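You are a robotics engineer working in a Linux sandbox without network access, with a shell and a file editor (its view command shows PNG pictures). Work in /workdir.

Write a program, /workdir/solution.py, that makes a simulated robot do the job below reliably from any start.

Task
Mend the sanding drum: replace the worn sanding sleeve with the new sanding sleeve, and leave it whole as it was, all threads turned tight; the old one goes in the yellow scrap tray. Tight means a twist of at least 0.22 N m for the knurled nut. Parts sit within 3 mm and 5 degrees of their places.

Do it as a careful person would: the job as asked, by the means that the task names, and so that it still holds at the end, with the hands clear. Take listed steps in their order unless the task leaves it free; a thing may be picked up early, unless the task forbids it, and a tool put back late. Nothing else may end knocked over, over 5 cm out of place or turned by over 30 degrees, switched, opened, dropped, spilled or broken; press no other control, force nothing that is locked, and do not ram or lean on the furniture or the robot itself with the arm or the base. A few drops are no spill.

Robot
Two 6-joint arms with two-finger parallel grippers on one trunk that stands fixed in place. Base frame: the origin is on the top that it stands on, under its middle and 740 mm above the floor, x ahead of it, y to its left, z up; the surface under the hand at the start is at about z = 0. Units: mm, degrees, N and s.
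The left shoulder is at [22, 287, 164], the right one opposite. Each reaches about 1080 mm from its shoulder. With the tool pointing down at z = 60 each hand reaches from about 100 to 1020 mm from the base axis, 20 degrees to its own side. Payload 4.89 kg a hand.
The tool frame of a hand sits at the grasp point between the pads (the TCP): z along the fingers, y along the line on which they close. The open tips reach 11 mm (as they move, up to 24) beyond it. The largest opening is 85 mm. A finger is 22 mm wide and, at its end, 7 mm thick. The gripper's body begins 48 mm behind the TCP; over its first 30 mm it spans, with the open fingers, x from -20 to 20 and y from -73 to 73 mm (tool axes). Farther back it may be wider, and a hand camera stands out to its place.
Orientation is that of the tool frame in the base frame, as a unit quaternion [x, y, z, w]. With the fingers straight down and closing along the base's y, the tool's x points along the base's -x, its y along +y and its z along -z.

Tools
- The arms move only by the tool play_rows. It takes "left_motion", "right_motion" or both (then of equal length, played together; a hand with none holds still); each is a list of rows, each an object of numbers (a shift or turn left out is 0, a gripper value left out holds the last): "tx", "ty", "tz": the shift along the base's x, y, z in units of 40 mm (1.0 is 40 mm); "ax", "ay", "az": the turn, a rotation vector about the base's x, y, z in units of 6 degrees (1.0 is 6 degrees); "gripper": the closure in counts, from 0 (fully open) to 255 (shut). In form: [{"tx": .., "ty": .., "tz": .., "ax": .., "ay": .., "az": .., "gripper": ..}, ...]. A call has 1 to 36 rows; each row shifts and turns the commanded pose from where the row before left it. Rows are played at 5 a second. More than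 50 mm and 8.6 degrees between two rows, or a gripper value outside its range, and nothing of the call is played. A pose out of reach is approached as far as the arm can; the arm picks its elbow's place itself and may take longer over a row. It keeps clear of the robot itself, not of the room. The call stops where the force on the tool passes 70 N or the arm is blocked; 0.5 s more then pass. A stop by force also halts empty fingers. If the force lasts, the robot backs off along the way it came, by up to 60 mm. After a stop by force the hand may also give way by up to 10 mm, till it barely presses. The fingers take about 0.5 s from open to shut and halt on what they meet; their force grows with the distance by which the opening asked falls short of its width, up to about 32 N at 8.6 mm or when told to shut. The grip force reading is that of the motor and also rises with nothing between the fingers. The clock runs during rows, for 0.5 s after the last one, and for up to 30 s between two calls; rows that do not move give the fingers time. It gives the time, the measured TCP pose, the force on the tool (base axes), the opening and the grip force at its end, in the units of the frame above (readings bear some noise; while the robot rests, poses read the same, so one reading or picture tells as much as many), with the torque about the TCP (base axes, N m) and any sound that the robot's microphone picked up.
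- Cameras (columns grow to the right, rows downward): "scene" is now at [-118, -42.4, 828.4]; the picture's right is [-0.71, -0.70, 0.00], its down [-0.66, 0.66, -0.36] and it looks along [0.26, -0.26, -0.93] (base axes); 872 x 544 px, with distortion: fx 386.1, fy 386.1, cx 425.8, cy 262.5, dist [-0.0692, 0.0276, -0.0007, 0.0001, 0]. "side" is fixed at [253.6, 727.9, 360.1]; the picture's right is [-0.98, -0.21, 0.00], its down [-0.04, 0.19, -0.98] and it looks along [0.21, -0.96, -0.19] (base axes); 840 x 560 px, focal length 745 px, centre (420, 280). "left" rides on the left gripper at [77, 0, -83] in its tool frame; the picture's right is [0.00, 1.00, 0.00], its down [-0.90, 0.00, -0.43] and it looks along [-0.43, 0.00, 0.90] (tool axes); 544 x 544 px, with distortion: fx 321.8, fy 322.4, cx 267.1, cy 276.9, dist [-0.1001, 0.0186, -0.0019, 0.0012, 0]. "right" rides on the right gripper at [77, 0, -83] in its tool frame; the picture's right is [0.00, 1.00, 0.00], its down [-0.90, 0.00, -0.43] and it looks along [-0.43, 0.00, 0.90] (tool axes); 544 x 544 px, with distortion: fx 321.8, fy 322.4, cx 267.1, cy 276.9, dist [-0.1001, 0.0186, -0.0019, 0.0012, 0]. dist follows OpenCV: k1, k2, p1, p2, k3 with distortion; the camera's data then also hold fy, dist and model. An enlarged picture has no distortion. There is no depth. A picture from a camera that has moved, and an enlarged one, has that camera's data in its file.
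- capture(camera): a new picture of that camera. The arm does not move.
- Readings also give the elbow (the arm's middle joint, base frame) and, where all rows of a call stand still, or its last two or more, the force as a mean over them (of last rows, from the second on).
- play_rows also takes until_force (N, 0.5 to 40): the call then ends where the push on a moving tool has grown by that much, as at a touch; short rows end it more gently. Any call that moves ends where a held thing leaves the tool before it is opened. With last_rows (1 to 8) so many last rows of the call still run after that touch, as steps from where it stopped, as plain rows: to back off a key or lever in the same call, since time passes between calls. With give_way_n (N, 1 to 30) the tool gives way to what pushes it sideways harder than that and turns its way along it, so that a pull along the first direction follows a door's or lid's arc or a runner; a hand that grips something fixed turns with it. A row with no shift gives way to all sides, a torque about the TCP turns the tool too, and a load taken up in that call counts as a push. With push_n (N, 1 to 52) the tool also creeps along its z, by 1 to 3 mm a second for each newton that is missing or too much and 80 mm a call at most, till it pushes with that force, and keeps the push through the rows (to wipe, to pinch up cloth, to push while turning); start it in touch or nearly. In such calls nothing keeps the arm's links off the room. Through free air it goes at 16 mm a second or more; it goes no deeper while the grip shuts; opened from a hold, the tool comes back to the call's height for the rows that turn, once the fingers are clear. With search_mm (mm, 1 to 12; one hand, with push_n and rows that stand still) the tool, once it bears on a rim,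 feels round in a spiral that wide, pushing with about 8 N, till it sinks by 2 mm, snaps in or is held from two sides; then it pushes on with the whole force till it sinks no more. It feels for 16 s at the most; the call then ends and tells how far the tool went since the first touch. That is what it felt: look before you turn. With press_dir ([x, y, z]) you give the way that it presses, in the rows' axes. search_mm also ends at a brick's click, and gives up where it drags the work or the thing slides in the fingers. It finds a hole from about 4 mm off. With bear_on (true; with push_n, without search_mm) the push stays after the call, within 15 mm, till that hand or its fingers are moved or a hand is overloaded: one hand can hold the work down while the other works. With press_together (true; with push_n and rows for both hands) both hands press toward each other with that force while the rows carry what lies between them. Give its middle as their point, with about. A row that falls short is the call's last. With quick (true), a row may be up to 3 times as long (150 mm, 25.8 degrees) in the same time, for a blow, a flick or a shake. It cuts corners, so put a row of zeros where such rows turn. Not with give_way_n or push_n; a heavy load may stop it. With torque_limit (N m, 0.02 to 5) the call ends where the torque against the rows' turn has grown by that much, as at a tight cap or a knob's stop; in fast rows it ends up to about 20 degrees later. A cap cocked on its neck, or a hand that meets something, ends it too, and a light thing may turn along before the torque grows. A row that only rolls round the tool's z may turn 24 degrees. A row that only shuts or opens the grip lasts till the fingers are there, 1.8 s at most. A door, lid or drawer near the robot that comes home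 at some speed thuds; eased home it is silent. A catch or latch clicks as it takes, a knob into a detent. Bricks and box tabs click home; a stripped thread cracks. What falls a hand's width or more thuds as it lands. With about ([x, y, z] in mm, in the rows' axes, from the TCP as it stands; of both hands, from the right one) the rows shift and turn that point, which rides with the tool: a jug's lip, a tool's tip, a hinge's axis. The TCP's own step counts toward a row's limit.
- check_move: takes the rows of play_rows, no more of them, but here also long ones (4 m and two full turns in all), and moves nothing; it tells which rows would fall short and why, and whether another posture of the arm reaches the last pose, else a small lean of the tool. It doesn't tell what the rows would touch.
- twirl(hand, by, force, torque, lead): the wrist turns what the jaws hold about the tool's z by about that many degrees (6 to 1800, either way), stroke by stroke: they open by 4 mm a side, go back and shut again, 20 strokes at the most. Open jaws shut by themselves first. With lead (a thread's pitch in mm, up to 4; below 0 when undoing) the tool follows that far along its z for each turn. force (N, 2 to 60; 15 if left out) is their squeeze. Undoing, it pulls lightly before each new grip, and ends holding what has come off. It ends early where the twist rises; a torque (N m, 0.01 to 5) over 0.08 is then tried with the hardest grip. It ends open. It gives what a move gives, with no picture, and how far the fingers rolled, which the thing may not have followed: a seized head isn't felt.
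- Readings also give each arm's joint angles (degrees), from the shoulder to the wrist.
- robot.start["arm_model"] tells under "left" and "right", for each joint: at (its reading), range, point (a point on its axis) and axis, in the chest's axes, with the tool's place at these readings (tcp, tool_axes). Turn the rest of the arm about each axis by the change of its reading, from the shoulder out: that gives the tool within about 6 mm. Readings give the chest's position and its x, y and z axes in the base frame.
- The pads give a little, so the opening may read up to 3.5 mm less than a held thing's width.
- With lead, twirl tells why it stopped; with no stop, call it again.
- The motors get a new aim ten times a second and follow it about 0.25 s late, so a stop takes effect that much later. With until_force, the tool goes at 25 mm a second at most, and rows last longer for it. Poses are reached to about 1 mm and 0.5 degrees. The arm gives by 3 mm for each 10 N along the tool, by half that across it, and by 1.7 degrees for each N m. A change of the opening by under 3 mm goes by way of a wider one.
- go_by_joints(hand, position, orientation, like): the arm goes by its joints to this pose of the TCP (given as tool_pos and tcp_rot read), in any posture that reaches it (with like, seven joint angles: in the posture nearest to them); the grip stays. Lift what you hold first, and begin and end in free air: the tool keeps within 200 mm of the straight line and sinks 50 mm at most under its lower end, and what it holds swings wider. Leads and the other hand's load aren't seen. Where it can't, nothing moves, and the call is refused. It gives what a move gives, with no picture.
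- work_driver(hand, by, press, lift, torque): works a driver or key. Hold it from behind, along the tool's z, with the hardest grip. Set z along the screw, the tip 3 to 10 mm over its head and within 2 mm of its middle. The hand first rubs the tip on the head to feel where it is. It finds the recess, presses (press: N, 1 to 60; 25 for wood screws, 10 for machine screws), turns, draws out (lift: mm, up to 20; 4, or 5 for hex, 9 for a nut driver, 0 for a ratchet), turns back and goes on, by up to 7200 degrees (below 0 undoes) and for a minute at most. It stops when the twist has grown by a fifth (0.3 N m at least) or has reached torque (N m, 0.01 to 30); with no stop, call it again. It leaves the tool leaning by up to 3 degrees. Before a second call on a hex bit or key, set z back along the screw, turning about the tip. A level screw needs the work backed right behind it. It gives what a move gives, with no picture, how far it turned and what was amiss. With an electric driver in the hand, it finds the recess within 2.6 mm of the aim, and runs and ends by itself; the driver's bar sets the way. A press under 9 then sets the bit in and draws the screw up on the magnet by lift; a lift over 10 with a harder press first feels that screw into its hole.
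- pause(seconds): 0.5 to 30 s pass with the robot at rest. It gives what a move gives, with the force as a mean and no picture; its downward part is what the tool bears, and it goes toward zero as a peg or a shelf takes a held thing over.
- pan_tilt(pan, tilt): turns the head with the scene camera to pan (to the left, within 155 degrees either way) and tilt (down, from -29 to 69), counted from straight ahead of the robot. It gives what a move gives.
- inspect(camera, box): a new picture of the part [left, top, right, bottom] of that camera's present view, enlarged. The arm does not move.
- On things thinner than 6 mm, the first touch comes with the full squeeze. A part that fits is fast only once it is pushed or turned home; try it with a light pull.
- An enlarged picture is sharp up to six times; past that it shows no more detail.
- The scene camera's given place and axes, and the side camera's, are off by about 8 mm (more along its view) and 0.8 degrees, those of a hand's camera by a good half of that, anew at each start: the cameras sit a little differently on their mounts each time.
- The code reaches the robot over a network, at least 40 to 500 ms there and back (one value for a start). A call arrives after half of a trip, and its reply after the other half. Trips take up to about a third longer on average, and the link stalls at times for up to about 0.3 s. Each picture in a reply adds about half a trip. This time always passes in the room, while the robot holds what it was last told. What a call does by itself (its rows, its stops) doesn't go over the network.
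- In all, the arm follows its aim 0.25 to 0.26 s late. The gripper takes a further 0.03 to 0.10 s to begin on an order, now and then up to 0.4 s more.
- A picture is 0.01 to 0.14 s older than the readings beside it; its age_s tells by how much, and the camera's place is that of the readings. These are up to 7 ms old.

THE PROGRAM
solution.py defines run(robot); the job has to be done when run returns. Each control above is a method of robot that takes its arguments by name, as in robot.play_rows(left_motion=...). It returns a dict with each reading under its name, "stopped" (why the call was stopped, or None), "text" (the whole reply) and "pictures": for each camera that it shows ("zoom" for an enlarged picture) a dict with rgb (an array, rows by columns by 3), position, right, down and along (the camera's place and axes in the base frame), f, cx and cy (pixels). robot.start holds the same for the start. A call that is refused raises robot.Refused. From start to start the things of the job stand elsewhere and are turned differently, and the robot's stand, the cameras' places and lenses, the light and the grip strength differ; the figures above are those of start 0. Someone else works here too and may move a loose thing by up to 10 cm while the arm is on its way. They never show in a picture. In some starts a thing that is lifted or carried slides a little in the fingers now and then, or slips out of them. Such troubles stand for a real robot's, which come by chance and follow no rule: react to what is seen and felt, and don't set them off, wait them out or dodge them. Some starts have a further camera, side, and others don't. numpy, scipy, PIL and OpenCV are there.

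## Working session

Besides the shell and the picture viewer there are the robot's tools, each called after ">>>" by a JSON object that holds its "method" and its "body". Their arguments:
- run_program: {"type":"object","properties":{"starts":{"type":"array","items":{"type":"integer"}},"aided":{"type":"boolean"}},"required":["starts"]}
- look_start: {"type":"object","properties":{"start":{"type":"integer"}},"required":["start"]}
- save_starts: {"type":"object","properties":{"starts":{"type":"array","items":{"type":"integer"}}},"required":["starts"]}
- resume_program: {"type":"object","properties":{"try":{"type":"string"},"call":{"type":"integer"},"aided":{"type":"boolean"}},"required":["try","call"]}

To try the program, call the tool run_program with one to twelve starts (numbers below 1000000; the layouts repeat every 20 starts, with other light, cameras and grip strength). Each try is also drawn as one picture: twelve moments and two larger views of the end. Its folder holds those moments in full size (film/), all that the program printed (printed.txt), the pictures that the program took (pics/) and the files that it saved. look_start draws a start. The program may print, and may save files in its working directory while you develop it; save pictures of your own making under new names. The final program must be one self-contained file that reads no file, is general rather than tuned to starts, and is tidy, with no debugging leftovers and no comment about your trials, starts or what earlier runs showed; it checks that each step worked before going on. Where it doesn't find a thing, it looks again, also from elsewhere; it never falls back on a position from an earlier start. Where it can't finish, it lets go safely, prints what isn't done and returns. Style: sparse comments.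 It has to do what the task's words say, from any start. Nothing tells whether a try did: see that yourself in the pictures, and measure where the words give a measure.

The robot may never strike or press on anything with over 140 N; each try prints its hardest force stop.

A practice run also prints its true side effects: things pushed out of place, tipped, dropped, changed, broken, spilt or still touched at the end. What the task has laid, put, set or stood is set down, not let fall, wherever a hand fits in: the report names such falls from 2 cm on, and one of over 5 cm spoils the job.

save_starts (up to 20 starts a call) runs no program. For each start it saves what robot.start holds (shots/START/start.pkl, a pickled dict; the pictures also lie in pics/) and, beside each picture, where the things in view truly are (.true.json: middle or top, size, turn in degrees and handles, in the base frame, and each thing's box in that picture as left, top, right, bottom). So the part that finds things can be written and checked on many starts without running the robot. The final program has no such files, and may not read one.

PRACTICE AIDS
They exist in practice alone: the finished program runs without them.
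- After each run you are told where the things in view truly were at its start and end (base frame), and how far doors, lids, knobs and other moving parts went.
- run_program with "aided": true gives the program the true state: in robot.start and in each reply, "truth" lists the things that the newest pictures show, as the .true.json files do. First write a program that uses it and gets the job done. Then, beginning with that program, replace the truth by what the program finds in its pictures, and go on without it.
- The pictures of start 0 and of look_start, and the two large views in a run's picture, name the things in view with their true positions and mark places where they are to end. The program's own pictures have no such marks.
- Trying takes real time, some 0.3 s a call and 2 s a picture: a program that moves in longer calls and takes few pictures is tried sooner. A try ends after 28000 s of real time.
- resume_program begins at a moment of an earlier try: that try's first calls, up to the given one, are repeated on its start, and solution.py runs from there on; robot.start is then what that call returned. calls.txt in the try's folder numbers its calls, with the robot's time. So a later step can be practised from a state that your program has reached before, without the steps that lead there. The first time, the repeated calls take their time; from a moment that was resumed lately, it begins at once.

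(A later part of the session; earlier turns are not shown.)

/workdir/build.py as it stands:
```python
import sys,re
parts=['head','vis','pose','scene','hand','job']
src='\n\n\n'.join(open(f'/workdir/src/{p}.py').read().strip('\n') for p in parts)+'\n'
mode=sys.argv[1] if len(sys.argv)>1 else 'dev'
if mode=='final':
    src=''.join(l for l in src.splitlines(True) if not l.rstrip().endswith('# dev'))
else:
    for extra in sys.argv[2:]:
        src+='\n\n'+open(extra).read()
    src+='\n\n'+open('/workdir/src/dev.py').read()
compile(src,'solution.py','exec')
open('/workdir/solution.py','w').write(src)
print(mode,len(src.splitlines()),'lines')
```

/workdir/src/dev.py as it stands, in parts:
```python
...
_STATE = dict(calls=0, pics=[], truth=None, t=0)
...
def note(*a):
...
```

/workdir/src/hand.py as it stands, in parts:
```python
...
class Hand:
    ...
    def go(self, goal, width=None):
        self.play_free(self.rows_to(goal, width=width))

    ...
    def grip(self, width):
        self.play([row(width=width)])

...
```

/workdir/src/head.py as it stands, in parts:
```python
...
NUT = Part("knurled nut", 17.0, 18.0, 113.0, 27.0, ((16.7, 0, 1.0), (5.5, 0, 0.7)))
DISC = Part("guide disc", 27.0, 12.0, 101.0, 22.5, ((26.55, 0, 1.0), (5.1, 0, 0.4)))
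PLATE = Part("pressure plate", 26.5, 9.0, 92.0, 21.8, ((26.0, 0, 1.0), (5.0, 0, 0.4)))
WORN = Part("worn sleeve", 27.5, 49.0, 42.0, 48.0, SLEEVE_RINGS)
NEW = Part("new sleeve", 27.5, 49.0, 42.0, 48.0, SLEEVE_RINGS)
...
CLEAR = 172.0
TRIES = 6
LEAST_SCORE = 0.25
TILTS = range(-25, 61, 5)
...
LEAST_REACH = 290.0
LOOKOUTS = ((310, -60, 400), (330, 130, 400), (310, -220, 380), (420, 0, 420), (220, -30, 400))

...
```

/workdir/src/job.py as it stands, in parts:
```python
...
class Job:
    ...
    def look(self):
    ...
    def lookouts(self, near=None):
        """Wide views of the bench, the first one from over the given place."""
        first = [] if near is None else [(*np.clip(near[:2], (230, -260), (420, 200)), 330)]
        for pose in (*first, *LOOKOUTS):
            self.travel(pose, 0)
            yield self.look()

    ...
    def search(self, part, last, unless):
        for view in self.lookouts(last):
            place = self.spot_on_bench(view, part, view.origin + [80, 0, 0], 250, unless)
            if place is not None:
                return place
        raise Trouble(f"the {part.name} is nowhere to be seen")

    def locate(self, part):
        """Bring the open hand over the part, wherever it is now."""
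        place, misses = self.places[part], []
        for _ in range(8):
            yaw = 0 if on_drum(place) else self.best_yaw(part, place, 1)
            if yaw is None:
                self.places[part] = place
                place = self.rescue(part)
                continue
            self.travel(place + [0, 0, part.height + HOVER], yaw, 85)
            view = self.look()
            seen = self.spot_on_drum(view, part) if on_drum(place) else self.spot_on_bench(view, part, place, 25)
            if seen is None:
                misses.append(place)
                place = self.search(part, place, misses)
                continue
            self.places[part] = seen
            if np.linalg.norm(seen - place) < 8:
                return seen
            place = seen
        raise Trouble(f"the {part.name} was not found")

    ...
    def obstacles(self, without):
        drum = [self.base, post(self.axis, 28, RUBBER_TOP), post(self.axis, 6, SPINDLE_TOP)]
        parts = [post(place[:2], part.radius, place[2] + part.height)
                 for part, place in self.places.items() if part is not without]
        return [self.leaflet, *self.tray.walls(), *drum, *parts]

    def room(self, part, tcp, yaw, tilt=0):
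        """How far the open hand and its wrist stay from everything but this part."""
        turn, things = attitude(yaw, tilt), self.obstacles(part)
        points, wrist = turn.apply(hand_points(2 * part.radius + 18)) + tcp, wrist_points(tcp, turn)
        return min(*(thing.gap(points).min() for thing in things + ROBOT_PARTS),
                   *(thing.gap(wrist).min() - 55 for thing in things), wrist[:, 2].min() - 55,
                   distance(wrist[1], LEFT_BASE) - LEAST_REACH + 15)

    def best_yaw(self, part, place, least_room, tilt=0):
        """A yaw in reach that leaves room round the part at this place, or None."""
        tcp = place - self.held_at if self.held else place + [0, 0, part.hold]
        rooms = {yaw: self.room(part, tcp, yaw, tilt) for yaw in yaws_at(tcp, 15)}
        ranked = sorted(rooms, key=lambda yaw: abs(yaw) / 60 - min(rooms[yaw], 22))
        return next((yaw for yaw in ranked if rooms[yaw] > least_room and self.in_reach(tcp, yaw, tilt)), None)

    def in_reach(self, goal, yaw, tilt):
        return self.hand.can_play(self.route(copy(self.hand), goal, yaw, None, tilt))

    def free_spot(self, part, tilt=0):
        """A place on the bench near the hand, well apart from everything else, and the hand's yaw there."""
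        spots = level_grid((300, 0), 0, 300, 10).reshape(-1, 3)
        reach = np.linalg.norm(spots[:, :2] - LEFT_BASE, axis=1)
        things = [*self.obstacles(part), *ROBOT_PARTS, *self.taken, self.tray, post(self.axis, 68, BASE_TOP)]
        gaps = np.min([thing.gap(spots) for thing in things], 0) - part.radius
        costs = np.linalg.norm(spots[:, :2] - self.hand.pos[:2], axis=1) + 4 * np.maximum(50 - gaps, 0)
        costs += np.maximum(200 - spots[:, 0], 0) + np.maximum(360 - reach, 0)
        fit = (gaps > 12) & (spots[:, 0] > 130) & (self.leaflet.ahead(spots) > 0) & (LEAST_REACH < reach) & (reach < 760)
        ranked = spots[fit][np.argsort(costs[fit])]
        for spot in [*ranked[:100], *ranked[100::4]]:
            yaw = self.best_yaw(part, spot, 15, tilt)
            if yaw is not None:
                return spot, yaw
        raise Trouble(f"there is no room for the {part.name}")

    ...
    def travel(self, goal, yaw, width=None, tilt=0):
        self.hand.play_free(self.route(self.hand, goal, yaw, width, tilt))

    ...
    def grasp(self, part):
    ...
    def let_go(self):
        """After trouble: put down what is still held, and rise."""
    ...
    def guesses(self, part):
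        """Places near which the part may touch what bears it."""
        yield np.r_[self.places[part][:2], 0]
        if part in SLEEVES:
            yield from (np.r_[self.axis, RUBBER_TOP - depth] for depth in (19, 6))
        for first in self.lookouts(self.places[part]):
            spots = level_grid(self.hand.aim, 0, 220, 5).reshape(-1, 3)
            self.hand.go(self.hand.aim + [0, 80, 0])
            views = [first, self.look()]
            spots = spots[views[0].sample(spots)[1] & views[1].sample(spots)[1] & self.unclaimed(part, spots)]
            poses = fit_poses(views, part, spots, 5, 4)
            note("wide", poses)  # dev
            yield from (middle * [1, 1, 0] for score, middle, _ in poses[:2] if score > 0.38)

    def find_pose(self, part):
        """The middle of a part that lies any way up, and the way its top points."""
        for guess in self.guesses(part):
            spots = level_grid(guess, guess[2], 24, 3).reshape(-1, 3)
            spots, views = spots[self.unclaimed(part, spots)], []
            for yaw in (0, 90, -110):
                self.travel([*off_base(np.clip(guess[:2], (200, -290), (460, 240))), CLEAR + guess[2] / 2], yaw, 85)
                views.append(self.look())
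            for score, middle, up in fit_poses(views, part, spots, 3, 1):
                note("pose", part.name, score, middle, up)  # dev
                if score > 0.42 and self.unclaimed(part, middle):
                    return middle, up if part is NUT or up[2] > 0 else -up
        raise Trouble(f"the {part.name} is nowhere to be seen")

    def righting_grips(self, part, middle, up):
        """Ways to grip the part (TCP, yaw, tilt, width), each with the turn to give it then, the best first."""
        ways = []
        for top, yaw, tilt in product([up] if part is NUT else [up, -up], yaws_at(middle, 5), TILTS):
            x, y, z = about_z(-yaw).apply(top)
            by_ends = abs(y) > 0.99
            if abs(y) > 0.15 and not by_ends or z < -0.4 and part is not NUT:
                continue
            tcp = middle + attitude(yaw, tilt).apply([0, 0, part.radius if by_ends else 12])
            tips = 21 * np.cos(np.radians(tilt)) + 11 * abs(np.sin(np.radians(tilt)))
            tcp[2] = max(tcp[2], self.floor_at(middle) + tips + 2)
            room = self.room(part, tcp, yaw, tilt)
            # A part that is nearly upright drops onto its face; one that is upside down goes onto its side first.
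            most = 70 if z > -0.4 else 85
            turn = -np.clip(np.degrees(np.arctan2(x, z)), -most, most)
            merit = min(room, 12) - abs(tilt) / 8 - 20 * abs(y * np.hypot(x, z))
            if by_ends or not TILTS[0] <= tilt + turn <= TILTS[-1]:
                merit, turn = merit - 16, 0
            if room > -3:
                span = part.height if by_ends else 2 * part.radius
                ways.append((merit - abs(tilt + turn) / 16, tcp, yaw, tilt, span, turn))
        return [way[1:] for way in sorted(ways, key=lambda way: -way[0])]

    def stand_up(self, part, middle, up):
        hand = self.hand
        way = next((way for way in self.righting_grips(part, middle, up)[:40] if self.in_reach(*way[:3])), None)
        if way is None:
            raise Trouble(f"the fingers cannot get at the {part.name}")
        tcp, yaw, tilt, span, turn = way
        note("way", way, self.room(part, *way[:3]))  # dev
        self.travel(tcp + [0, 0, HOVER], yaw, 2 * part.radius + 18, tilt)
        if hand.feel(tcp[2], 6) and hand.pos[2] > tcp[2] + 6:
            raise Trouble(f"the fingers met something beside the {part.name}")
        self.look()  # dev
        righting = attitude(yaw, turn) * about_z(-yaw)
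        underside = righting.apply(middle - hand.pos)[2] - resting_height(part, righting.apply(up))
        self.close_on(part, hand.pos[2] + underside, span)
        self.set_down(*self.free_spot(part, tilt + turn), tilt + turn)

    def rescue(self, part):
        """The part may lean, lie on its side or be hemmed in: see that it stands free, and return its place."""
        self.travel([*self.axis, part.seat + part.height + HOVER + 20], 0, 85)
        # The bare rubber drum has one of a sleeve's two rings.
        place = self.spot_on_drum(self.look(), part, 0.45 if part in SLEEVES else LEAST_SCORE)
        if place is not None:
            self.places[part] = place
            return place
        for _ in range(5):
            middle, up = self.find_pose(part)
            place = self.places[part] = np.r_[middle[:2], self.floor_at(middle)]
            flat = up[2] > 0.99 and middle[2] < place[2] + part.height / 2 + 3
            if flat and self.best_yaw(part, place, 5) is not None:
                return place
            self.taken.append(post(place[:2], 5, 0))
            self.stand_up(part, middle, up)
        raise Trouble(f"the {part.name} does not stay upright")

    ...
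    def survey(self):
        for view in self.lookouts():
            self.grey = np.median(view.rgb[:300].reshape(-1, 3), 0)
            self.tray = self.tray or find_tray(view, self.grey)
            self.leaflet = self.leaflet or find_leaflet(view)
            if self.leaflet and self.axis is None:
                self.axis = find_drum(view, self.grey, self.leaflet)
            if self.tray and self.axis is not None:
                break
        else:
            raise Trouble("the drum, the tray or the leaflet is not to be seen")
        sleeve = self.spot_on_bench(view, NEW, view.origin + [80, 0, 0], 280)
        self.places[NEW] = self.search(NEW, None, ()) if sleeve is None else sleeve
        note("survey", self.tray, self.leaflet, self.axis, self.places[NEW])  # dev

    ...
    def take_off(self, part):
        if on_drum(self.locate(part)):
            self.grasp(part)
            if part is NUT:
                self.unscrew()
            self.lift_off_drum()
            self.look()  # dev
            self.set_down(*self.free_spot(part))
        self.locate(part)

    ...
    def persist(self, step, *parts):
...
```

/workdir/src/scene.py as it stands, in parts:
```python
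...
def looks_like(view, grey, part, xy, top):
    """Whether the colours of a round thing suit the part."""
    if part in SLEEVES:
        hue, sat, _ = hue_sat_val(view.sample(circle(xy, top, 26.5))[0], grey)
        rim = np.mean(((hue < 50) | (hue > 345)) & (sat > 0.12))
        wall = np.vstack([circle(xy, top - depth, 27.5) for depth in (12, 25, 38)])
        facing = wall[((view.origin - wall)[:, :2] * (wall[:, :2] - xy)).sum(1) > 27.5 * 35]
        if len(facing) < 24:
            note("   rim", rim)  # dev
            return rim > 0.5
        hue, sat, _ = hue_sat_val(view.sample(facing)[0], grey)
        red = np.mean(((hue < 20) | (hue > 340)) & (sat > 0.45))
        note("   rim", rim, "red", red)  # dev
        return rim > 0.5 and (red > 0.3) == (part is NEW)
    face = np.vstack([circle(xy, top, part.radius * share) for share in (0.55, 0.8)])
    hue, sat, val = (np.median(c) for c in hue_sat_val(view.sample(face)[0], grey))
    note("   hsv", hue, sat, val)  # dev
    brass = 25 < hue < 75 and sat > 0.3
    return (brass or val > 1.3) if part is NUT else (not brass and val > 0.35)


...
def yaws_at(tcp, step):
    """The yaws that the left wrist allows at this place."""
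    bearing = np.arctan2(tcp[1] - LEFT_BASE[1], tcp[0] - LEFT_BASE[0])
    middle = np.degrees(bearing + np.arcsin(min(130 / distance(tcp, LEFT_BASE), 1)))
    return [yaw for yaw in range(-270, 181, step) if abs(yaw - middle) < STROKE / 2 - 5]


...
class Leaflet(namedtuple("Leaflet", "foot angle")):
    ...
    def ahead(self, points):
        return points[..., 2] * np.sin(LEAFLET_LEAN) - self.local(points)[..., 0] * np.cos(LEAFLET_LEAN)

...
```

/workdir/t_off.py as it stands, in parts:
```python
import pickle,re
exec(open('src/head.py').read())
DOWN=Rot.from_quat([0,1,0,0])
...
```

```bash
cd /workdir; cp -r src src_before_regrip; python3 - <<'E'
import re
def sub(f,a,b):
    s=open(f).read(); assert s.count(a)==1,(f,a,s.count(a)); open(f,'w').write(s.replace(a,b))
H,J,S='src/head.py','src/job.py','src/scene.py'
sub(H,'''LOOKOUTS = ((310, -60, 400), (330, 130, 400), (310, -220, 380), (420, 0, 420), (220, -30, 400))''',
'''# x, y, z and yaw of the hand
LOOKOUTS = ((310, -60, 400, 0), (330, 130, 400, 0), (310, -220, 380, 0), (420, 0, 420, 0), (220, -30, 400, 0),
            (255, 195, 400, 125), (400, 320, 400, 30), (260, -160, 380, -150))''')
sub(H,'TRIES = 6','TRIES = 10')
sub(S,'''    brass = 25 < hue < 75 and sat > 0.3
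    return (brass or val > 1.3) if part is NUT else (not brass and val > 0.35)''',
'''    if part is NUT:
        return 25 < hue < 75 and sat > 0.3 or val > 1.3
    return sat < 0.25 and val > 0.35''')
sub(J,'''(420, 200)), 330)]
        for pose in (*first, *LOOKOUTS):
            self.travel(pose, 0)''','''(420, 200)), 330, 0)]
        for *place, yaw in (*first, *LOOKOUTS):
            self.travel(place, yaw)''')
sub(J,'view, part, view.origin + [80, 0, 0], 250, unless)','view, part, self.hand.aim, 250, unless)')
sub(J,'view, NEW, view.origin + [80, 0, 0], 280)','view, NEW, self.hand.aim, 280)')
sub(J,'''    def best_yaw(self, part, place, least_room, tilt=0):
        """A yaw in reach that leaves room round the part at this place, or None."""
        tcp = place - self.held_at if self.held else place + [0, 0, part.hold]
        rooms = {yaw: self.room(part, tcp, yaw, tilt) for yaw in yaws_at(tcp, 15)}
        ranked = sorted(rooms, key=lambda yaw: abs(yaw) / 60 - min(rooms[yaw], 22))
        return next((yaw for yaw in ranked if rooms[yaw] > least_room and self.in_reach(tcp, yaw, tilt)), None)
''','''    def best_yaw(self, part, place, least_room, tilts=(0,)):
        """A yaw in reach that leaves room round the part at this place with each of the tilts, or None."""
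        tcp = place - self.held_at if self.held else place + [0, 0, part.hold]
        rooms = {yaw: min(self.room(part, tcp, yaw, tilt) for tilt in tilts) for yaw in yaws_at(tcp, 15)}
        for yaw in sorted(rooms, key=lambda yaw: abs(yaw) / 60 - min(rooms[yaw], 22)):
            if rooms[yaw] > least_room and all(self.in_reach(tcp, yaw, tilt) for tilt in tilts):
                return yaw
        return None
''')
sub(J,'def free_spot(self, part, tilt=0):','def free_spot(self, part, tilts=(0,)):')
sub(J,'''        fit = (gaps > 12) & (spots[:, 0] > 130) & (self.leaflet.ahead(spots) > 0) & (LEAST_REACH < reach) & (reach < 760)
''','''        fit = (gaps > 12) & (spots[:, 0] > 130) & (self.leaflet.ahead(spots) > 0)
        fit &= (reach > LEAST_REACH) & (reach < 760)
''')
sub(J,'yaw = self.best_yaw(part, spot, 15, tilt)','yaw = self.best_yaw(part, spot, 15, tilts)')
sub(J,'self.hand.go(self.hand.aim + [0, 80, 0])','self.hand.go(self.hand.aim - [0, np.copysign(80, self.hand.aim[1]), 0])')
sub(J,'(460, 240))), CLEAR','(460, 340))), CLEAR')
sub(J,'''"""Ways to grip the part (TCP, yaw, tilt, width), each with the turn to give it then, the best first."""''',
'''"""Ways to grip the part, the best first: TCP, yaw, tilt, width, the turn to give it, the next grip's tilt."""''')
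sub(J,'''            most = 70 if z > -0.4 else 85
            turn = -np.clip(np.degrees(np.arctan2(x, z)), -most, most)
''','''            most = 70 if z > -0.4 else 85
            lean = 0 if by_ends else (np.degrees(np.arctan2(x, z)) - tilt + 180) % 360 - 180 + tilt
            turn = -np.clip(lean, -most, most)
''')
sub(J,'''            if room > -3:
                span = part.height if by_ends else 2 * part.radius
                ways.append((merit - abs(tilt + turn) / 16, tcp, yaw, tilt, span, turn))
''','''            regrip = np.clip(0, *np.clip(lean + turn, -70, 70) + [TILTS[0], TILTS[-1]])
            if room > -3:
                span = part.height if by_ends else 2 * part.radius
                ways.append((merit - (abs(tilt + turn) + abs(regrip)) / 16, tcp, yaw, tilt, span, turn, regrip))
''')
sub(J,'tcp, yaw, tilt, span, turn = way','tcp, yaw, tilt, span, turn, regrip = way')
sub(J,'self.free_spot(part, tilt + turn), tilt + turn)','self.free_spot(part, {tilt + turn, regrip}), tilt + turn)')
sub(J,'''        for _ in range(5):
            middle, up = self.find_pose(part)''','''        for _ in range(8):
            middle, up = self.find_pose(part)''')
E
cat exp_cocked.py; cat exp_slips.py
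```

```text
TN = {NUT.name: "knurled nut", DISC.name: "guide disc", PLATE.name: "pressure plate", WORN.name: "worn sanding sleeve", NEW.name: "new sanding sleeve"}
def true_of(part):
    t = next((t for t in _STATE["truth"] or [] if t["name"] == TN[part.name]), None)
    return t and (t["centre"], t["tilt"])
_grips = Job.righting_grips
_X = dict(ends=False)
def righting_grips(self, part, middle, up):
    ways = _grips(self, part, middle, up)
    if _X["ends"] and abs(up[2]) < 0.2:
        _X["ends"] = False
        note("ENDS")
        return [w for w in ways if w[3] == part.height]
    return ways
Job.righting_grips = righting_grips
def run(robot):
    job = Job(robot)
    rng = np.random.default_rng(int(abs(robot.start["left_tool_pos"][0]) * 1000))
    hand = job.hand
    for step, *a in [(job.park_right_arm,), (job.survey,), (job.measure_drum,), (job.take_off, NUT), (job.take_off, DISC), (job.take_off, PLATE)]:
        job.persist(step, *a)
    out = []
    for n, d in enumerate((5, 18, 0, 0, 0, 16)):
        part = WORN if n % 2 else NEW
        if n == 0:
            job.persist(job.take_off, WORN)
        try:
            job.locate(part); job.grasp(part)
            if on_drum(job.places[part]):
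                job.lift_off_drum()
            a = rng.uniform(0, 6.28)
            if d:
                job.travel(np.r_[job.axis + d * np.array([np.cos(a), np.sin(a)]), SPINDLE_TOP + 14] - job.held_at, 0)
            else:
                spot, yaw = job.free_spot(part, 60)
                job.travel(spot + [0, 0, 52 if part is not NUT else 30], yaw, tilt=60)
            hand.grip(66)
            job.let_go()
            job.look()
            before = true_of(part)
            note("DROP", part.name, d, before)
            _X["ends"] = n == 2
            job.rescue(part)
            job.locate(part)
            note("RESCUED", job.places[part], true_of(part))
            if on_drum(job.places[part]):
                job.take_off(part)
            out.append(f"{d}:z{before and before[0][2]:.0f}/t{before and before[1]:.0f} ok" if before else f"{d}: ok")
        except Trouble as e:
            note("FAILED", e)
            out.append(f"{d}: FAIL {e}")
            break
    print(out)
TN = {NUT.name: "knurled nut", DISC.name: "guide disc", PLATE.name: "pressure plate", WORN.name: "worn sanding sleeve", NEW.name: "new sanding sleeve"}
def true_of(part):
    t = next((t for t in _STATE["truth"] or [] if t["name"] == TN[part.name]), None)
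    return t and (t["centre"], t["tilt"])
_play, _rescue = Hand.play, Job.rescue
_X = dict(rng=None, n=0, step=None)
def play(self, rows, **options):
    job = _STATE.get("job")
    if _X["rng"] is None:
        _X["rng"] = np.random.default_rng(int(abs(self.robot.start["left_tool_pos"][0]) * 1000 + abs(self.robot.start["left_tool_pos"][1]) * 10))
    rng = _X["rng"]
    moving = [i for i, r in enumerate(rows) if abs(r["tx"]) + abs(r["ty"]) + abs(r["tz"]) > 0.2]
    if job and job.held and not options and len(moving) > 2 and _X["step"] != _STATE["step"] and _X["n"] < 4 and rng.random() < (0.75 if job.held in SLEEVES else 0.4):
        _X["n"] += 1; _X["step"] = _STATE["step"]
        k = int(rng.choice(moving))
        _play(self, rows[:k] + [dict(rows[k], gripper=row(width=2 * job.held.radius + 8)["gripper"])] + rows[k + 1:k + 2])
        self.sync()
        note("DROP", job.held.name, self.pos, "axis", job.axis)
        raise Trouble("forced slip")
    return _play(self, rows, **options)
def rescue(self, part):
    _rescue(self, part)
    note("RESCUED", part.name, self.places[part], true_of(part))
Hand.play, Job.rescue = play, rescue
```

```bash
cd /workdir; python3 - <<'E'
def sub(f,a,b):
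    s=open(f).read(); assert s.count(a)==1,(f,a,s.count(a)); open(f,'w').write(s.replace(a,b))
sub('src/job.py','''            regrip = np.clip(0, *np.clip(lean + turn, -70, 70) + [TILTS[0], TILTS[-1]])
''','''            still_due = np.clip(lean + turn, -most, most)
            regrip = np.clip(0, TILTS[0] + still_due, TILTS[-1] + still_due)
''')
E
cp exp.py exp_moved.py
cat > exp.py <<'E'
TN = {NUT.name: "knurled nut", DISC.name: "guide disc", PLATE.name: "pressure plate", WORN.name: "worn sanding sleeve", NEW.name: "new sanding sleeve"}
def true_of(part):
    t = next((t for t in _STATE["truth"] or [] if t["name"] == TN[part.name]), None)
    return t and (t["centre"], t["tilt"])
def fetch(job, part):
    job.locate(part); job.grasp(part)
def run(robot):
    job = Job(robot)
    hand = job.hand
    rng = np.random.default_rng(int(abs(robot.start["left_tool_pos"][0]) * 1000))
    for step, *a in [(job.park_right_arm,), (job.survey,), (job.measure_drum,), (job.take_off, NUT), (job.take_off, DISC)]:
        job.persist(step, *a)
    for p in LOOKOUTS[5:]:
        job.travel(p[:3], p[3]); job.look()
    out = []
    for n in range(5):
        part = (NUT, NUT, NEW, NUT, DISC)[n]
        job.persist(lambda part: fetch(job, part), part)
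        for _ in range(2000):
            xy = rng.uniform((170, -220), (520, 330))
            gap = min(t.gap(np.r_[xy, 2]) for t in job.obstacles(part) + [job.tray]) - part.radius
            yaw, tilt = int(rng.choice(yaws_at(xy, 15))), int(rng.choice([60, 60, 55, -25]))
            tcp = np.r_[xy, rng.uniform(60, 110)]
            if gap > 10 and (job.leaflet.ahead(np.r_[xy, 0]) < 110 or n == 2) and job.leaflet.ahead(np.r_[xy, 0]) > 0 and job.room(part, tcp, yaw, tilt) > 15 and job.in_reach(tcp, yaw, tilt):
                break
        try:
            job.travel(tcp, yaw, tilt=tilt)
            hand.grip(2 * part.radius + 12)
        except Trouble as e:
            note("SETUP", e)
        job.let_go(); job.travel([*np.clip(xy, (230, -200), (380, 190)), 330], 0); job.look()
        before = true_of(part)
        note("DROP", part.name, before)
        tag = f"{part.name[:3]}{before and [int(v) for v in before[0]]}/{before and int(before[1])}"
        t0 = _STATE["t"]
        try:
            job.persist(lambda: (job.rescue(part), job.locate(part)))
            note("RESCUED", job.places[part], true_of(part))
            out.append(f"{tag} ok t{true_of(part)[1]:.0f} {_STATE['t'] - t0:.0f}s")
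        except Trouble as e:
            note("FAILED", e); out.append(f"{tag} FAIL {e}"); break
    print("; ".join(out))
E
python3 build.py dev exp.py
```

```text
dev 1266 lines
```

>>> {"method": "run_program", "body": {"starts": [14,8,3,17,10,19], "aided": true}}

```text
start 14: the program ran to its end; ended at 1190 s after 499 calls; force stops 0; side effects: drum scrap was pushed out of place; picture: runs/031_start14/film.png
truly, at the start (base frame, mm): new sanding sleeve middle [170.0, -26.0, 25.0], turned 124.0 degrees; pressure plate middle [250.0, 82.0, 97.0], turned -90.0 degrees; guide disc middle [250.0, 82.0, 107.0], turned -90.0 degrees; knurled nut middle [250.0, 82.0, 122.0], turned -90.0 degrees; worn sanding sleeve middle [250.0, 82.0, 67.0], turned -90.0 degrees; drum scrap top [270.0, -218.0, 4.0], turned -90.0 degrees; leaflet middle [492.0, 87.0, 133.0], turned -96.0 degrees; yellow scrap tray middle [270.0, -218.0, 15.0], turned -90.0 degrees
truly, at the end (base frame, mm): new sanding sleeve middle [139.0, -111.0, 25.0], turned -11.0 degrees; pressure plate middle [250.0, 82.0, 97.0], turned -89.0 degrees; guide disc middle [134.0, -260.0, 6.0], turned 9.0 degrees; knurled nut middle [294.0, -102.0, 9.0], turned 124.0 degrees; worn sanding sleeve middle [250.0, 83.0, 67.0], turned -90.0 degrees; drum scrap top [291.0, -13.0, 9.0], turned 102.0 degrees; yellow scrap tray middle [292.0, -13.0, 20.0], turned 102.0 degrees
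#206 t=512.1 TROUBLE <lambda> the part slipped out of the fingers
#345 t=809.6 TROUBLE <lambda> the fingers met something beside the knurled nut
#366 t=871.0 TROUBLE <lambda> the knurled nut is not in the fingers
knu[366, -112, 18]/107 ok t0 125s; knu[367, 308, 9]/180 ok t0 244s; new[213, -56, 27]/90 ok t0 64s; knu[276, -134, 9]/0 ok t0 223s; gui[196, -390, 6]/0 ok t0 206s
t 1189.6 calls 499

start 8: the program ran to its end; ended at 1089 s after 476 calls; force stops 0; side effects: none; picture: runs/031_start8/film.png
truly, at the start (base frame, mm): new sanding sleeve middle [188.0, -118.0, 25.0], turned 101.0 degrees; pressure plate middle [200.0, 32.0, 97.0], turned -90.0 degrees; guide disc middle [200.0, 32.0, 107.0], turned -90.0 degrees; knurled nut middle [200.0, 32.0, 122.0], turned -90.0 degrees; worn sanding sleeve middle [200.0, 32.0, 67.0], turned -90.0 degrees; drum scrap top [220.0, -268.0, 4.0], turned -90.0 degrees; leaflet middle [437.0, 140.0, 133.0], turned -96.0 degrees
truly, at the end (base frame, mm): new sanding sleeve middle [224.0, 148.0, 25.0], turned -36.0 degrees; pressure plate middle [200.0, 32.0, 97.0], turned -90.0 degrees; guide disc middle [333.0, 332.0, 6.0], turned 119.0 degrees; knurled nut middle [191.0, -86.0, 9.0], turned -74.0 degrees; worn sanding sleeve middle [200.0, 32.0, 67.0], turned -90.0 degrees; drum scrap top [220.0, -268.0, 4.0], turned -90.0 degrees; leaflet middle [437.0, 140.0, 133.0], turned -96.0 degrees; corner post middle [228.0, 697.0, 54.0], turned -90.0 degrees; post rack middle [228.0, 732.0, 10.0], turned -90.0 degrees
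#377 t=798.5 TROUBLE <lambda> the fingers cannot get at the guide disc
#388 t=831.0 TROUBLE <lambda> the fingers cannot get at the guide disc
#399 t=863.5 TROUBLE <lambda> the fingers cannot get at the guide disc
#410 t=894.9 TROUBLE <lambda> the fingers cannot get at the guide disc
#421 t=926.7 TROUBLE <lambda> the fingers cannot get at the guide disc
#432 t=958.8 TROUBLE <lambda> the fingers cannot get at the guide disc
#443 t=991.6 TROUBLE <lambda> the fingers cannot get at the guide disc
#454 t=1023.8 TROUBLE <lambda> the fingers cannot get at the guide disc
#465 t=1056.5 TROUBLE <lambda> the fingers cannot get at the guide disc
#476 t=1088.6 TROUBLE <lambda> the fingers cannot get at the guide disc
knu[268, 204, 17]/90 ok t0 93s; knu[291, 221, 9]/180 ok t0 184s; new[224, 148, 25]/0 ok t0 25s; knu[331, -90, 9]/0 ok t0 105s; gui[333, 332, 6]/180 FAIL the fingers cannot get at the guide disc
t 1088.6 calls 476

start 3: the program ran to its end; ended at 1194 s after 637 calls; force stops 0; side effects: none; picture: runs/031_start3/film.png
truly, at the start (base frame, mm): new sanding sleeve middle [418.0, -66.0, 25.0], turned 157.0 degrees; pressure plate middle [350.0, 32.0, 97.0], turned -90.0 degrees; guide disc middle [350.0, 32.0, 107.0], turned -90.0 degrees; knurled nut middle [350.0, 32.0, 122.0], turned -90.0 degrees; worn sanding sleeve middle [350.0, 32.0, 67.0], turned -90.0 degrees; drum scrap top [332.0, -208.0, 4.0], turned 122.0 degrees; leaflet middle [591.0, 79.0, 133.0], turned -92.0 degrees; yellow scrap tray middle [332.0, -208.0, 15.0], turned 122.0 degrees
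truly, at the end (base frame, mm): new sanding sleeve middle [197.0, 68.0, 25.0], turned 27.0 degrees; pressure plate middle [350.0, 32.0, 97.0], turned -90.0 degrees; guide disc middle [427.0, 264.0, 6.0], turned -45.0 degrees; knurled nut middle [197.0, -212.0, 9.0], turned 13.0 degrees; worn sanding sleeve middle [350.0, 32.0, 67.0], turned -90.0 degrees; drum scrap top [332.0, -208.0, 4.0], turned 122.0 degrees; leaflet middle [591.0, 79.0, 133.0], turned -92.0 degrees; corner post middle [378.0, 697.0, 54.0], turned -90.0 degrees
#174 t=406.6 TROUBLE <lambda> the part slipped out of the fingers
#226 t=508.0 TROUBLE <lambda> the knurled nut is not between the fingers
#237 t=521.2 TROUBLE <lambda> the knurled nut is not between the fingers
#291 t=677.6 TROUBLE <lambda> the part slipped out of the fingers
#320 t=775.2 TROUBLE <lambda> the part slipped out of the fingers
#593 t=1110.7 TROUBLE <lambda> the part slipped out of the fingers
knu[218, 63, 9]/0 ok t0 25s; knu[543, 376, 9]/180 ok t180 179s; new[197, 68, 25]/0 ok t0 25s; knu[473, -22, 9]/180 ok t0 570s; gui[427, 264, 6]/0 ok t0 20s
t 1193.6 calls 637

start 17: the program ran to its end; ended at 866 s after 355 calls; force stops 0; side effects: none; picture: runs/031_start17/film.png
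truly, at the start (base frame, mm): new sanding sleeve middle [429.0, 120.0, 25.0], turned -93.0 degrees; pressure plate middle [350.0, 82.0, 97.0], turned -90.0 degrees; guide disc middle [350.0, 82.0, 107.0], turned -90.0 degrees; knurled nut middle [350.0, 82.0, 122.0], turned -90.0 degrees; worn sanding sleeve middle [350.0, 82.0, 67.0], turned -90.0 degrees; drum scrap top [285.0, -152.0, 4.0], turned 2.0 degrees; leaflet middle [598.0, 137.0, 133.0], turned -89.0 degrees; yellow scrap tray middle [285.0, -152.0, 15.0], turned 2.0 degrees
truly, at the end (base frame, mm): new sanding sleeve middle [268.0, -33.0, 25.0], turned 75.0 degrees; pressure plate middle [350.0, 82.0, 97.0], turned -90.0 degrees; guide disc middle [405.0, -82.0, 6.0], turned -90.0 degrees; knurled nut middle [242.0, 164.0, 9.0], turned 105.0 degrees; worn sanding sleeve middle [350.0, 82.0, 67.0], turned -90.0 degrees; drum scrap top [285.0, -152.0, 4.0], turned 2.0 degrees; yellow scrap tray middle [285.0, -152.0, 15.0], turned 2.0 degrees; leaflet middle [598.0, 137.0, 133.0], turned -89.0 degrees
knu[476, 187, 9]/180 ok t0 364s; knu[429, 206, 9]/0 ok t0 21s; new[268, -33, 25]/0 ok t0 22s; knu[409, 130, 9]/180 ok t0 132s; gui[405, -82, 6]/0 ok t0 19s
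t 866.4 calls 355

start 10: the program ran to its end; ended at 1310 s after 390 calls; force stops 0; side effects: none; picture: runs/031_start10/film.png
truly, at the start (base frame, mm): new sanding sleeve middle [290.0, -48.0, 25.0], turned 66.0 degrees; pressure plate middle [300.0, 82.0, 97.0], turned -90.0 degrees; guide disc middle [300.0, 82.0, 107.0], turned -90.0 degrees; knurled nut middle [300.0, 82.0, 122.0], turned -90.0 degrees; worn sanding sleeve middle [300.0, 82.0, 67.0], turned -90.0 degrees; drum scrap top [320.0, -218.0, 4.0], turned -90.0 degrees; leaflet middle [503.0, 177.0, 133.0], turned -89.0 degrees; yellow scrap tray middle [320.0, -218.0, 15.0], turned -90.0 degrees
truly, at the end (base frame, mm): new sanding sleeve middle [290.0, -48.0, 25.0], turned 66.0 degrees; pressure plate middle [300.0, 82.0, 97.0], turned -90.0 degrees; guide disc middle [320.0, 230.0, 6.0], turned -90.0 degrees; knurled nut middle [299.0, 38.0, 17.0], turned 61.0 degrees; worn sanding sleeve middle [300.0, 82.0, 67.0], turned -90.0 degrees; drum scrap top [320.0, -218.0, 4.0], turned -90.0 degrees; leaflet middle [503.0, 177.0, 133.0], turned -89.0 degrees; yellow scrap tray middle [320.0, -218.0, 15.0], turned -90.0 degrees
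#119 t=270.0 TROUBLE <lambda> the fingers cannot get at the knurled nut
#140 t=351.6 TROUBLE <lambda> the fingers cannot get at the knurled nut
#193 t=571.5 TROUBLE <lambda> the fingers cannot get at the knurled nut
#214 t=646.9 TROUBLE <lambda> the fingers cannot get at the knurled nut
#225 t=676.4 TROUBLE <lambda> the fingers cannot get at the knurled nut
#252 t=769.4 TROUBLE <lambda> the fingers cannot get at the knurled nut
#273 t=851.5 TROUBLE <lambda> the fingers cannot get at the knurled nut
#326 t=1066.7 TROUBLE <lambda> the fingers cannot get at the knurled nut
#379 t=1280.7 TROUBLE <lambda> the fingers cannot get at the knurled nut
#390 t=1310.1 TROUBLE <lambda> the fingers cannot get at the knurled nut
knu[299, 38, 17]/180 FAIL the fingers cannot get at the knurled nut
t 1310.1 calls 390

start 19: the program ran to its end; ended at 5628 s after 1309 calls; force stops 0; side effects: none; picture: runs/031_start19/film.png
truly, at the start (base frame, mm): new sanding sleeve middle [443.0, -18.0, 25.0], turned -105.0 degrees; pressure plate middle [350.0, 32.0, 97.0], turned -90.0 degrees; guide disc middle [350.0, 32.0, 107.0], turned -90.0 degrees; knurled nut middle [350.0, 32.0, 122.0], turned -90.0 degrees; worn sanding sleeve middle [350.0, 32.0, 67.0], turned -90.0 degrees; drum scrap top [328.0, -193.0, 4.0], turned -112.0 degrees; leaflet middle [605.0, 13.0, 133.0], turned -93.0 degrees
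truly, at the end (base frame, mm): new sanding sleeve middle [443.0, -18.0, 25.0], turned -105.0 degrees; pressure plate middle [350.0, 32.0, 97.0], turned -90.0 degrees; guide disc middle [211.0, 70.0, 6.0], turned -90.0 degrees; knurled nut middle [396.0, 649.0, 16.0], turned 125.0 degrees; worn sanding sleeve middle [350.0, 32.0, 67.0], turned -90.0 degrees; drum scrap top [328.0, -193.0, 4.0], turned -112.0 degrees; leaflet middle [605.0, 13.0, 133.0], turned -93.0 degrees; yellow scrap tray middle [328.0, -193.0, 15.0], turned -112.0 degrees
#163 t=350.3 TROUBLE <lambda> the part slipped out of the fingers
#310 t=958.0 TROUBLE <lambda> the knurled nut is nowhere to be seen
#417 t=1466.8 TROUBLE <lambda> the knurled nut is nowhere to be seen
#530 t=1980.6 TROUBLE <lambda> the knurled nut is nowhere to be seen
#649 t=2508.2 TROUBLE <lambda> the knurled nut is nowhere to be seen
#756 t=3010.4 TROUBLE <lambda> the knurled nut is nowhere to be seen
#875 t=3547.1 TROUBLE <lambda> the knurled nut is nowhere to be seen
#988 t=4075.1 TROUBLE <lambda> the knurled nut is nowhere to be seen
#1101 t=4605.1 TROUBLE <lambda> the knurled nut is nowhere to be seen
#1208 t=5120.8 TROUBLE <lambda> the knurled nut is nowhere to be seen
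#1309 t=5627.5 TROUBLE <lambda> the knurled nut is nowhere to be seen
knu[179, -141, 9]/180 ok t0 231s; knu[396, 649, 16]/90 FAIL the knurled nut is nowhere to be seen
t 5627.5 calls 1309
```

```bash
cd /workdir; cat > lg.sh <<'E'
#!/bin/bash
# lg.sh run from to  (call numbers)
awk -v a=$2 -v b=$3 '/^  #/{n=substr($1,2)+0} n>=a && n<=b' runs/$1/log.txt | grep -vE "^(miss|check every|drum\?|bench\?|   hsv)" | sed -E 's/play_ left_mo=//; s/(pressure|worn|rubber)=[^ ]* ?//g; s/Mz=[^ ]* //; s/stopped in row/stop/; s/\(left hand\): //; s/; the commanded.*//' | cut -c1-${4:-190}
E
chmod +x lg.sh; ./lg.sh 031_start14 315 375 | grep -vE "w=8[45]"
```

```text
  #315 2 t=710.5 p=297.8 -61.5 27.0 e=0.0 0.0 0.1 F=-0.2 0.7 0.3 w=52.0 ff=0.1  
PIC 81 new=[139,-111,25]/-11/0 guide=[319,200,6]/-92/0 knurled=[298,-62,9]/-37/0 yellow=[270,-218,15]/-90/0
between knurled nut [[[-0.04 -0.04] 0.61]]
  #317 4 t=712.2 p=297.8 -61.5 27.0 e=0.0 0.0 0.1 F=0.2 -0.5 0.3 w=33.2 ff=37.1  
  #319 36 t=714.4 p=296.4 -61.0 163.7 e=-0.3 -0.2 0.1 F=0.5 0.4 0.5 w=0.0 ff=31.3 stop 8 the held thing left the tool
SETUP the part slipped out of the fingers
  #320 2 t=715.4 p=296.4 -61.0 163.5 e=-0.3 -0.2 0.1 F=-0.1 -0.1 0.2 w=0.0 ff=31.1  
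  #321 1 t=716.3 p=296.4 -61.0 163.4 e=-0.3 -0.2 0.1 F=-0.5 0.6 -0.4 w=16.1 ff=0.1  
  #322 13 t=719.5 p=297.2 -61.0 173.3 e=-0.1 59.9 0.1 F=0.1 0.6 -0.2 w=16.1 ff=0.0  [the left wrist leant on something, up to 6 N]
  #323 24 t=724.8 p=300.6 190.6 331.3 e=0.2 0.1 0.3 F=0.2 -0.4 0.3 w=16.1 ff=0.0  [the left wrist leant on something, up to 7 N]
PIC 82 new=[139,-111,25]/-11/0 guide=[319,200,6]/-92/0 knurled=[276,-134,9]/-38/0 
DROP knurled nut [[276.00 -134.00 9.00] 0]
PIC 83 new=[139,-111,25]/-11/0 guide=[319,200,6]/-92/0 knurled=[276,-134,9]/-38/0 yellow=[269,-228,15]/-90/0
PIC 84 new=[139,-111,25]/-11/0 guide=[319,200,6]/-92/0 knurled=[276,-134,9]/-38/0 yellow=[269,-228,15]/-90/0
PIC 85 new=[139,-111,25]/-11/0 guide=[319,200,6]/-92/0 knurled=[276,-134,9]/-38/0 yellow=[269,-228,15]/-90/0
PIC 86 new=[139,-111,25]/-11/0 guide=[319,200,6]/-92/0 knurled=[276,-134,9]/-38/0 yellow=[269,-228,15]/-90/0
pose knurled nut 0.09 [281.53 -82.93 22.22] [1.00 0.08 -0.01]
PIC 87 new=[139,-111,25]/-11/0 guide=[319,200,6]/-92/0 knurled=[276,-134,9]/-38/0 yellow=[269,-228,15]/-90/0
PIC 88 new=[139,-111,25]/-11/0 guide=[319,200,6]/-92/0 knurled=[276,-134,9]/-38/0 yellow=[269,-228,15]/-90/0
wide [[0.73 [277.04 -135.71 9.09] [-0.11 0.06 0.99]] [0.39 [224.26 -200.05 15.61] [1.00 -0.06 -0.00]] [0.35 [230.40 -234.93 17.28] [-1.00 0.01 0.00]] [0.34 [208.20 -252.65 15.51] [1.00 -0.00
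PIC 89 new=[139,-111,25]/-11/0 guide=[319,200,6]/-92/0 knurled=[276,-134,9]/-38/0 yellow=[269,-228,15]/-90/0
PIC 90 new=[139,-111,25]/-11/0 guide=[319,200,6]/-92/0 knurled=[276,-134,9]/-38/0 yellow=[269,-228,15]/-90/0
PIC 91 new=[139,-111,25]/-11/0 guide=[319,200,6]/-92/0 knurled=[276,-134,9]/-38/0 yellow=[269,-228,15]/-90/0
pose knurled nut 0.71 [275.68 -135.05 8.52] [0.01 0.05 1.00]
way [[275.68 -135.05 23.00] -180 0 34.00 0.68 0.00] 1.30
  #344 11 t=806.9 p=271.8 -133.3 81.5 e=-0.2 0.1 179.9 F=1.3 0.8 -0.8 w=52.2 ff=0.0  
  #345 16 until_f=6 t=809.6 p=272.3 -133.9 48.2 e=0.3 -0.1 179.9 F=-0.2 -0.1 -0.2 w=52.2 ff=0.1 stop 11 the force on the tool changed by as much as was asked
TROUBLE <lambda> the fingers met something beside the knurled nut
  #346 2 t=810.6 p=272.4 -134.0 48.3 e=0.3 -0.1 179.9 F=0.3 0.1 0.0 w=52.2 ff=0.0  
  #347 1 t=811.3 p=272.4 -134.0 48.3 e=0.3 -0.1 179.9 F=0.2 -0.7 0.3 w=52.2 ff=0.0  
  #348 6 t=813.1 p=272.8 -134.3 173.7 e=-0.0 0.2 179.9 F=0.3 0.0 -0.3 w=52.2 ff=0.0  
PIC 92 new=[139,-111,25]/-11/0 guide=[319,200,6]/-92/0 knurled=[276,-134,9]/-38/0 yellow=[270,-226,15]/-90/0
PIC 93 new=[139,-111,25]/-11/0 guide=[319,200,6]/-92/0 knurled=[276,-134,9]/-38/0 yellow=[270,-226,15]/-90/0
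PIC 94 new=[139,-111,25]/-11/0 guide=[319,200,6]/-92/0 knurled=[276,-134,9]/-38/0 yellow=[270,-226,15]/-90/0
PIC 95 new=[139,-111,25]/-11/0 guide=[319,200,6]/-92/0 knurled=[276,-134,9]/-38/0 yellow=[270,-226,15]/-90/0
pose knurled nut 0.72 [275.46 -134.93 8.34] [0.04 0.01 1.00]
way [[275.46 -134.93 23.00] -180 0 34.00 2.44 0.00] 1.19
  #358 11 t=845.2 p=276.0 -132.7 82.4 e=-0.0 -0.3 -179.8 F=-0.7 -0.1 0.5 w=52.5 ff=0.1  
  #359 17 until_f=6 t=849.3 p=275.5 -133.9 24.2 e=0.5 -0.2 -179.9 F=0.3 -0.4 0.7 w=52.5 ff=0.2 stop 17 the force on the tool changed by as much as was asked
PIC 96 new=[139,-111,25]/-11/0 guide=[319,200,6]/-92/0 knurled=[276,-134,9]/-38/0 yellow=[270,-226,15]/-90/0
  #361 4 t=860.7 p=275.4 -134.2 26.7 e=0.7 -0.0 -179.8 F=1.0 -2.3 7.1 w=35.6 ff=35.7  
  #364 27 t=867.1 p=288.6 -59.7 87.1 e=-0.3 2.4 0.3 F=0.4 -0.3 0.5 w=0.1 ff=31.1  
  #365 18 until_f=3 t=871.0 p=290.0 -60.2 30.0 e=-0.3 2.4 0.3 F=-0.4 -0.8 1.1 w=0.1 ff=31.2 stop 17 the force on the tool changed by as much as was asked
PIC 97 new=[139,-111,25]/-11/0 guide=[319,200,6]/-92/0 knurled=[294,-100,9]/123/0 yellow=[292,-11,20]/101/4
TROUBLE <lambda> the knurled nut is not in the fingers
  #367 2 t=872.0 p=290.5 -59.1 30.0 e=-0.3 2.4 0.3 F=0.0 0.9 -0.4 w=0.1 ff=31.4  
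  #368 1 t=873.0 p=290.5 -59.3 31.0 e=-0.3 2.3 -0.1 F=-0.2 -0.3 1.3 w=16.0 ff=0.1  
  #369 6 t=874.8 p=290.5 -60.2 171.1 e=0.1 2.5 0.0 F=-0.5 0.4 -0.4 w=15.8 ff=0.0  
PIC 98 new=[139,-111,25]/-11/0 guide=[319,200,6]/-92/0 knurled=[294,-101,9]/124/0 yellow=[292,-13,20]/101/4
PIC 99 new=[139,-111,25]/-11/0 guide=[319,200,6]/-92/0 knurled=[294,-101,9]/124/0 yellow=[292,-13,20]/101/4
PIC 100 new=[139,-111,25]/-11/0 guide=[319,200,6]/-92/0 knurled=[294,-101,9]/124/0 yellow=[292,-13,20]/101/4
```

```bash
cd /workdir; ./lg.sh 031_start3 140 292 150 | grep -E "^(pose|way|TROUBLE|DROP|RESCUED|between|wide|check)|stop |leant" | head -50; echo; ./lg.sh 031_start8 366 377 260 | grep -vE "^PIC" | uniq -c | head -30; grep -E "^(pose|wide)" runs/031_start10/log.txt | cut -c1-110 | head -12
```

```text
wide [[0.59 [539.07 373.82 8.84] [0.03 0.01 1.00]] [0.58 [539.51 374.15 8.46] [-0.01 -0.02 1.00]] [0.35 [370.45 76.30 15.78] [-0.03 1.00 -0.09]] [0.34
pose knurled nut 0.65 [542.42 376.62 9.04] [-0.00 -0.00 -1.00]
way [[537.52 377.94 25.68] -15 -25 34.00 85.00 -25.00] 12.44
  #157 18 until_f=3 t=368.9 p=431.2 299.7 24.1 e=-0.4 59.9 89.3 F=1.4 0.1 0.6 w=32.7 ff=41.4 stop 17 the force on the tool changed by as much as was a
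pose knurled nut 0.52 [429.81 284.83 17.44] [0.00 -1.00 0.02]
way [[429.81 282.74 29.25] 90 -10 34.00 70.00 0.00] 26.13
  #174 29 t=406.6 p=429.8 282.4 172.7 e=-0.6 -6.2 90.0 F=-0.6 -0.2 0.3 w=0.0 ff=32.9 stop 9 the held thing left the tool
TROUBLE <lambda> the part slipped out of the fingers
pose knurled nut 0.63 [431.52 261.84 7.24] [0.00 -0.01 1.00]
RESCUED [428.02 261.34 0.00] [[432.00 261.00 9.00] 180]
between new sleeve [[[0.23 0.24] 0.73]]
DROP new sleeve [[197.00 68.00 25.00] 0]
pose new sleeve 0.65 [197.25 67.82 25.09] [0.01 0.02 1.00]
RESCUED [197.43 68.20 0.00] [[197.00 68.00 25.00] 0]
between knurled nut [[[4.48 0.24] 0.37]]
TROUBLE <lambda> the knurled nut is not between the fingers
between knurled nut [[[4.17 -0.26] 0.37]]
TROUBLE <lambda> the knurled nut is not between the fingers
pose knurled nut 0.62 [431.10 261.68 7.03] [-0.00 -0.00 1.00]
between knurled nut [[[3.59 -0.10] 0.36]]
DROP knurled nut [[473.00 -22.00 9.00] 180]
pose knurled nut 0.19 [456.39 -28.21 18.38] [0.90 0.32 0.31]
wide [[0.66 [473.49 -21.47 10.74] [-0.20 0.05 0.98]] [0.45 [398.26 -250.64 17.89] [-0.55 0.72 -0.42]] [0.43 [278.56 -170.14 17.27] [0.54 -0.83 0.16]] 
pose knurled nut 0.61 [472.84 -21.66 9.06] [-0.03 -0.02 -1.00]
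way [[467.79 -22.11 25.68] 5 -25 34.00 85.00 -25.00] 4.63
  #291 36 t=677.6 p=418.8 149.7 192.1 e=-0.3 7.0 104.9 F=0.5 -0.6 0.1 w=0.2 ff=35.0 stop 28 the held thing left the tool
TROUBLE <lambda> the part slipped out of the fingers

      1   #366 15 t=768.4 p=266.2 214.4 171.3 e=-0.1 -0.1 -109.7 F=-0.6 1.1 -0.5 w=85.2 ff=0.2  
      1 pose guide disc 0.05 [229.05 228.20 26.16] [0.97 -0.03 0.23]
      1   #368 14 t=775.0 p=248.6 199.4 328.8 e=0.1 0.1 -0.1 F=0.7 -0.7 -0.7 w=85.2 ff=0.1  
      1   #370 5 t=776.9 p=247.6 116.8 327.8 e=0.1 0.1 -0.1 F=-0.4 0.6 -1.0 w=85.2 ff=0.0  
      1 wide [[0.67 [332.81 332.71 4.95] [-0.03 -0.02 1.00]] [0.44 [167.35 62.72 25.98] [-1.00 0.03 0.06]] [0.43 [167.18 34.60 28.92] [1.00 -0.03 -0.03]] [0.37 [193.96 54.09 24.83] [-0.29 0.85 -0.45]]]
      1   #372 13 t=791.3 p=335.3 333.3 172.6 e=0.1 0.1 -0.1 F=0.6 0.6 -0.1 w=85.2 ff=0.0  
      1   #374 11 t=794.5 p=336.8 333.7 174.8 e=-0.3 0.0 90.3 F=-0.6 -0.3 0.0 w=85.2 ff=0.0  
      1   #376 16 t=798.5 p=336.3 332.2 170.4 e=0.3 -0.0 -110.2 F=-0.3 0.3 0.6 w=85.2 ff=0.0  
      1 pose guide disc 0.74 [332.07 332.78 7.04] [-0.01 -0.01 1.00]
      1 TROUBLE <lambda> the fingers cannot get at the guide disc
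pose knurled nut 0.21 [321.37 -3.36 27.71] [0.99 -0.10 -0.06]
wide [[0.66 [298.33 38.32 16.50] [-0.04 0.03 1.00]] [0.44 [280.76 -190.82 16.22] [-1.00 0.01 -0.01]] [0.44 [28
pose knurled nut 0.43 [298.70 38.47 11.94] [0.04 -0.03 1.00]
pose knurled nut 0.41 [298.70 38.38 12.12] [-0.08 -0.04 1.00]
wide [[0.68 [299.38 38.56 13.20] [-0.11 -0.03 0.99]] [0.44 [269.32 44.63 15.71] [-1.00 0.01 -0.07]] [0.43 [269
pose knurled nut 0.43 [298.75 38.48 11.61] [-0.06 -0.04 1.00]
pose knurled nut 0.40 [298.85 38.30 12.09] [-0.09 -0.04 1.00]
wide [[0.68 [298.86 38.49 15.32] [-0.11 -0.03 0.99]] [0.46 [269.71 115.86 16.64] [-1.00 -0.02 -0.09]] [0.43 [2
pose knurled nut 0.41 [299.57 38.37 13.16] [-0.18 -0.05 0.98]
pose knurled nut 0.22 [270.14 91.48 16.05] [-0.99 0.02 0.13]
wide [[0.68 [298.56 38.91 14.19] [-0.07 -0.03 1.00]] [0.46 [269.81 116.19 16.51] [-1.00 -0.02 -0.04]] [0.39 [2
pose knurled nut 0.41 [299.13 38.64 13.42] [-0.12 -0.05 0.99]
```

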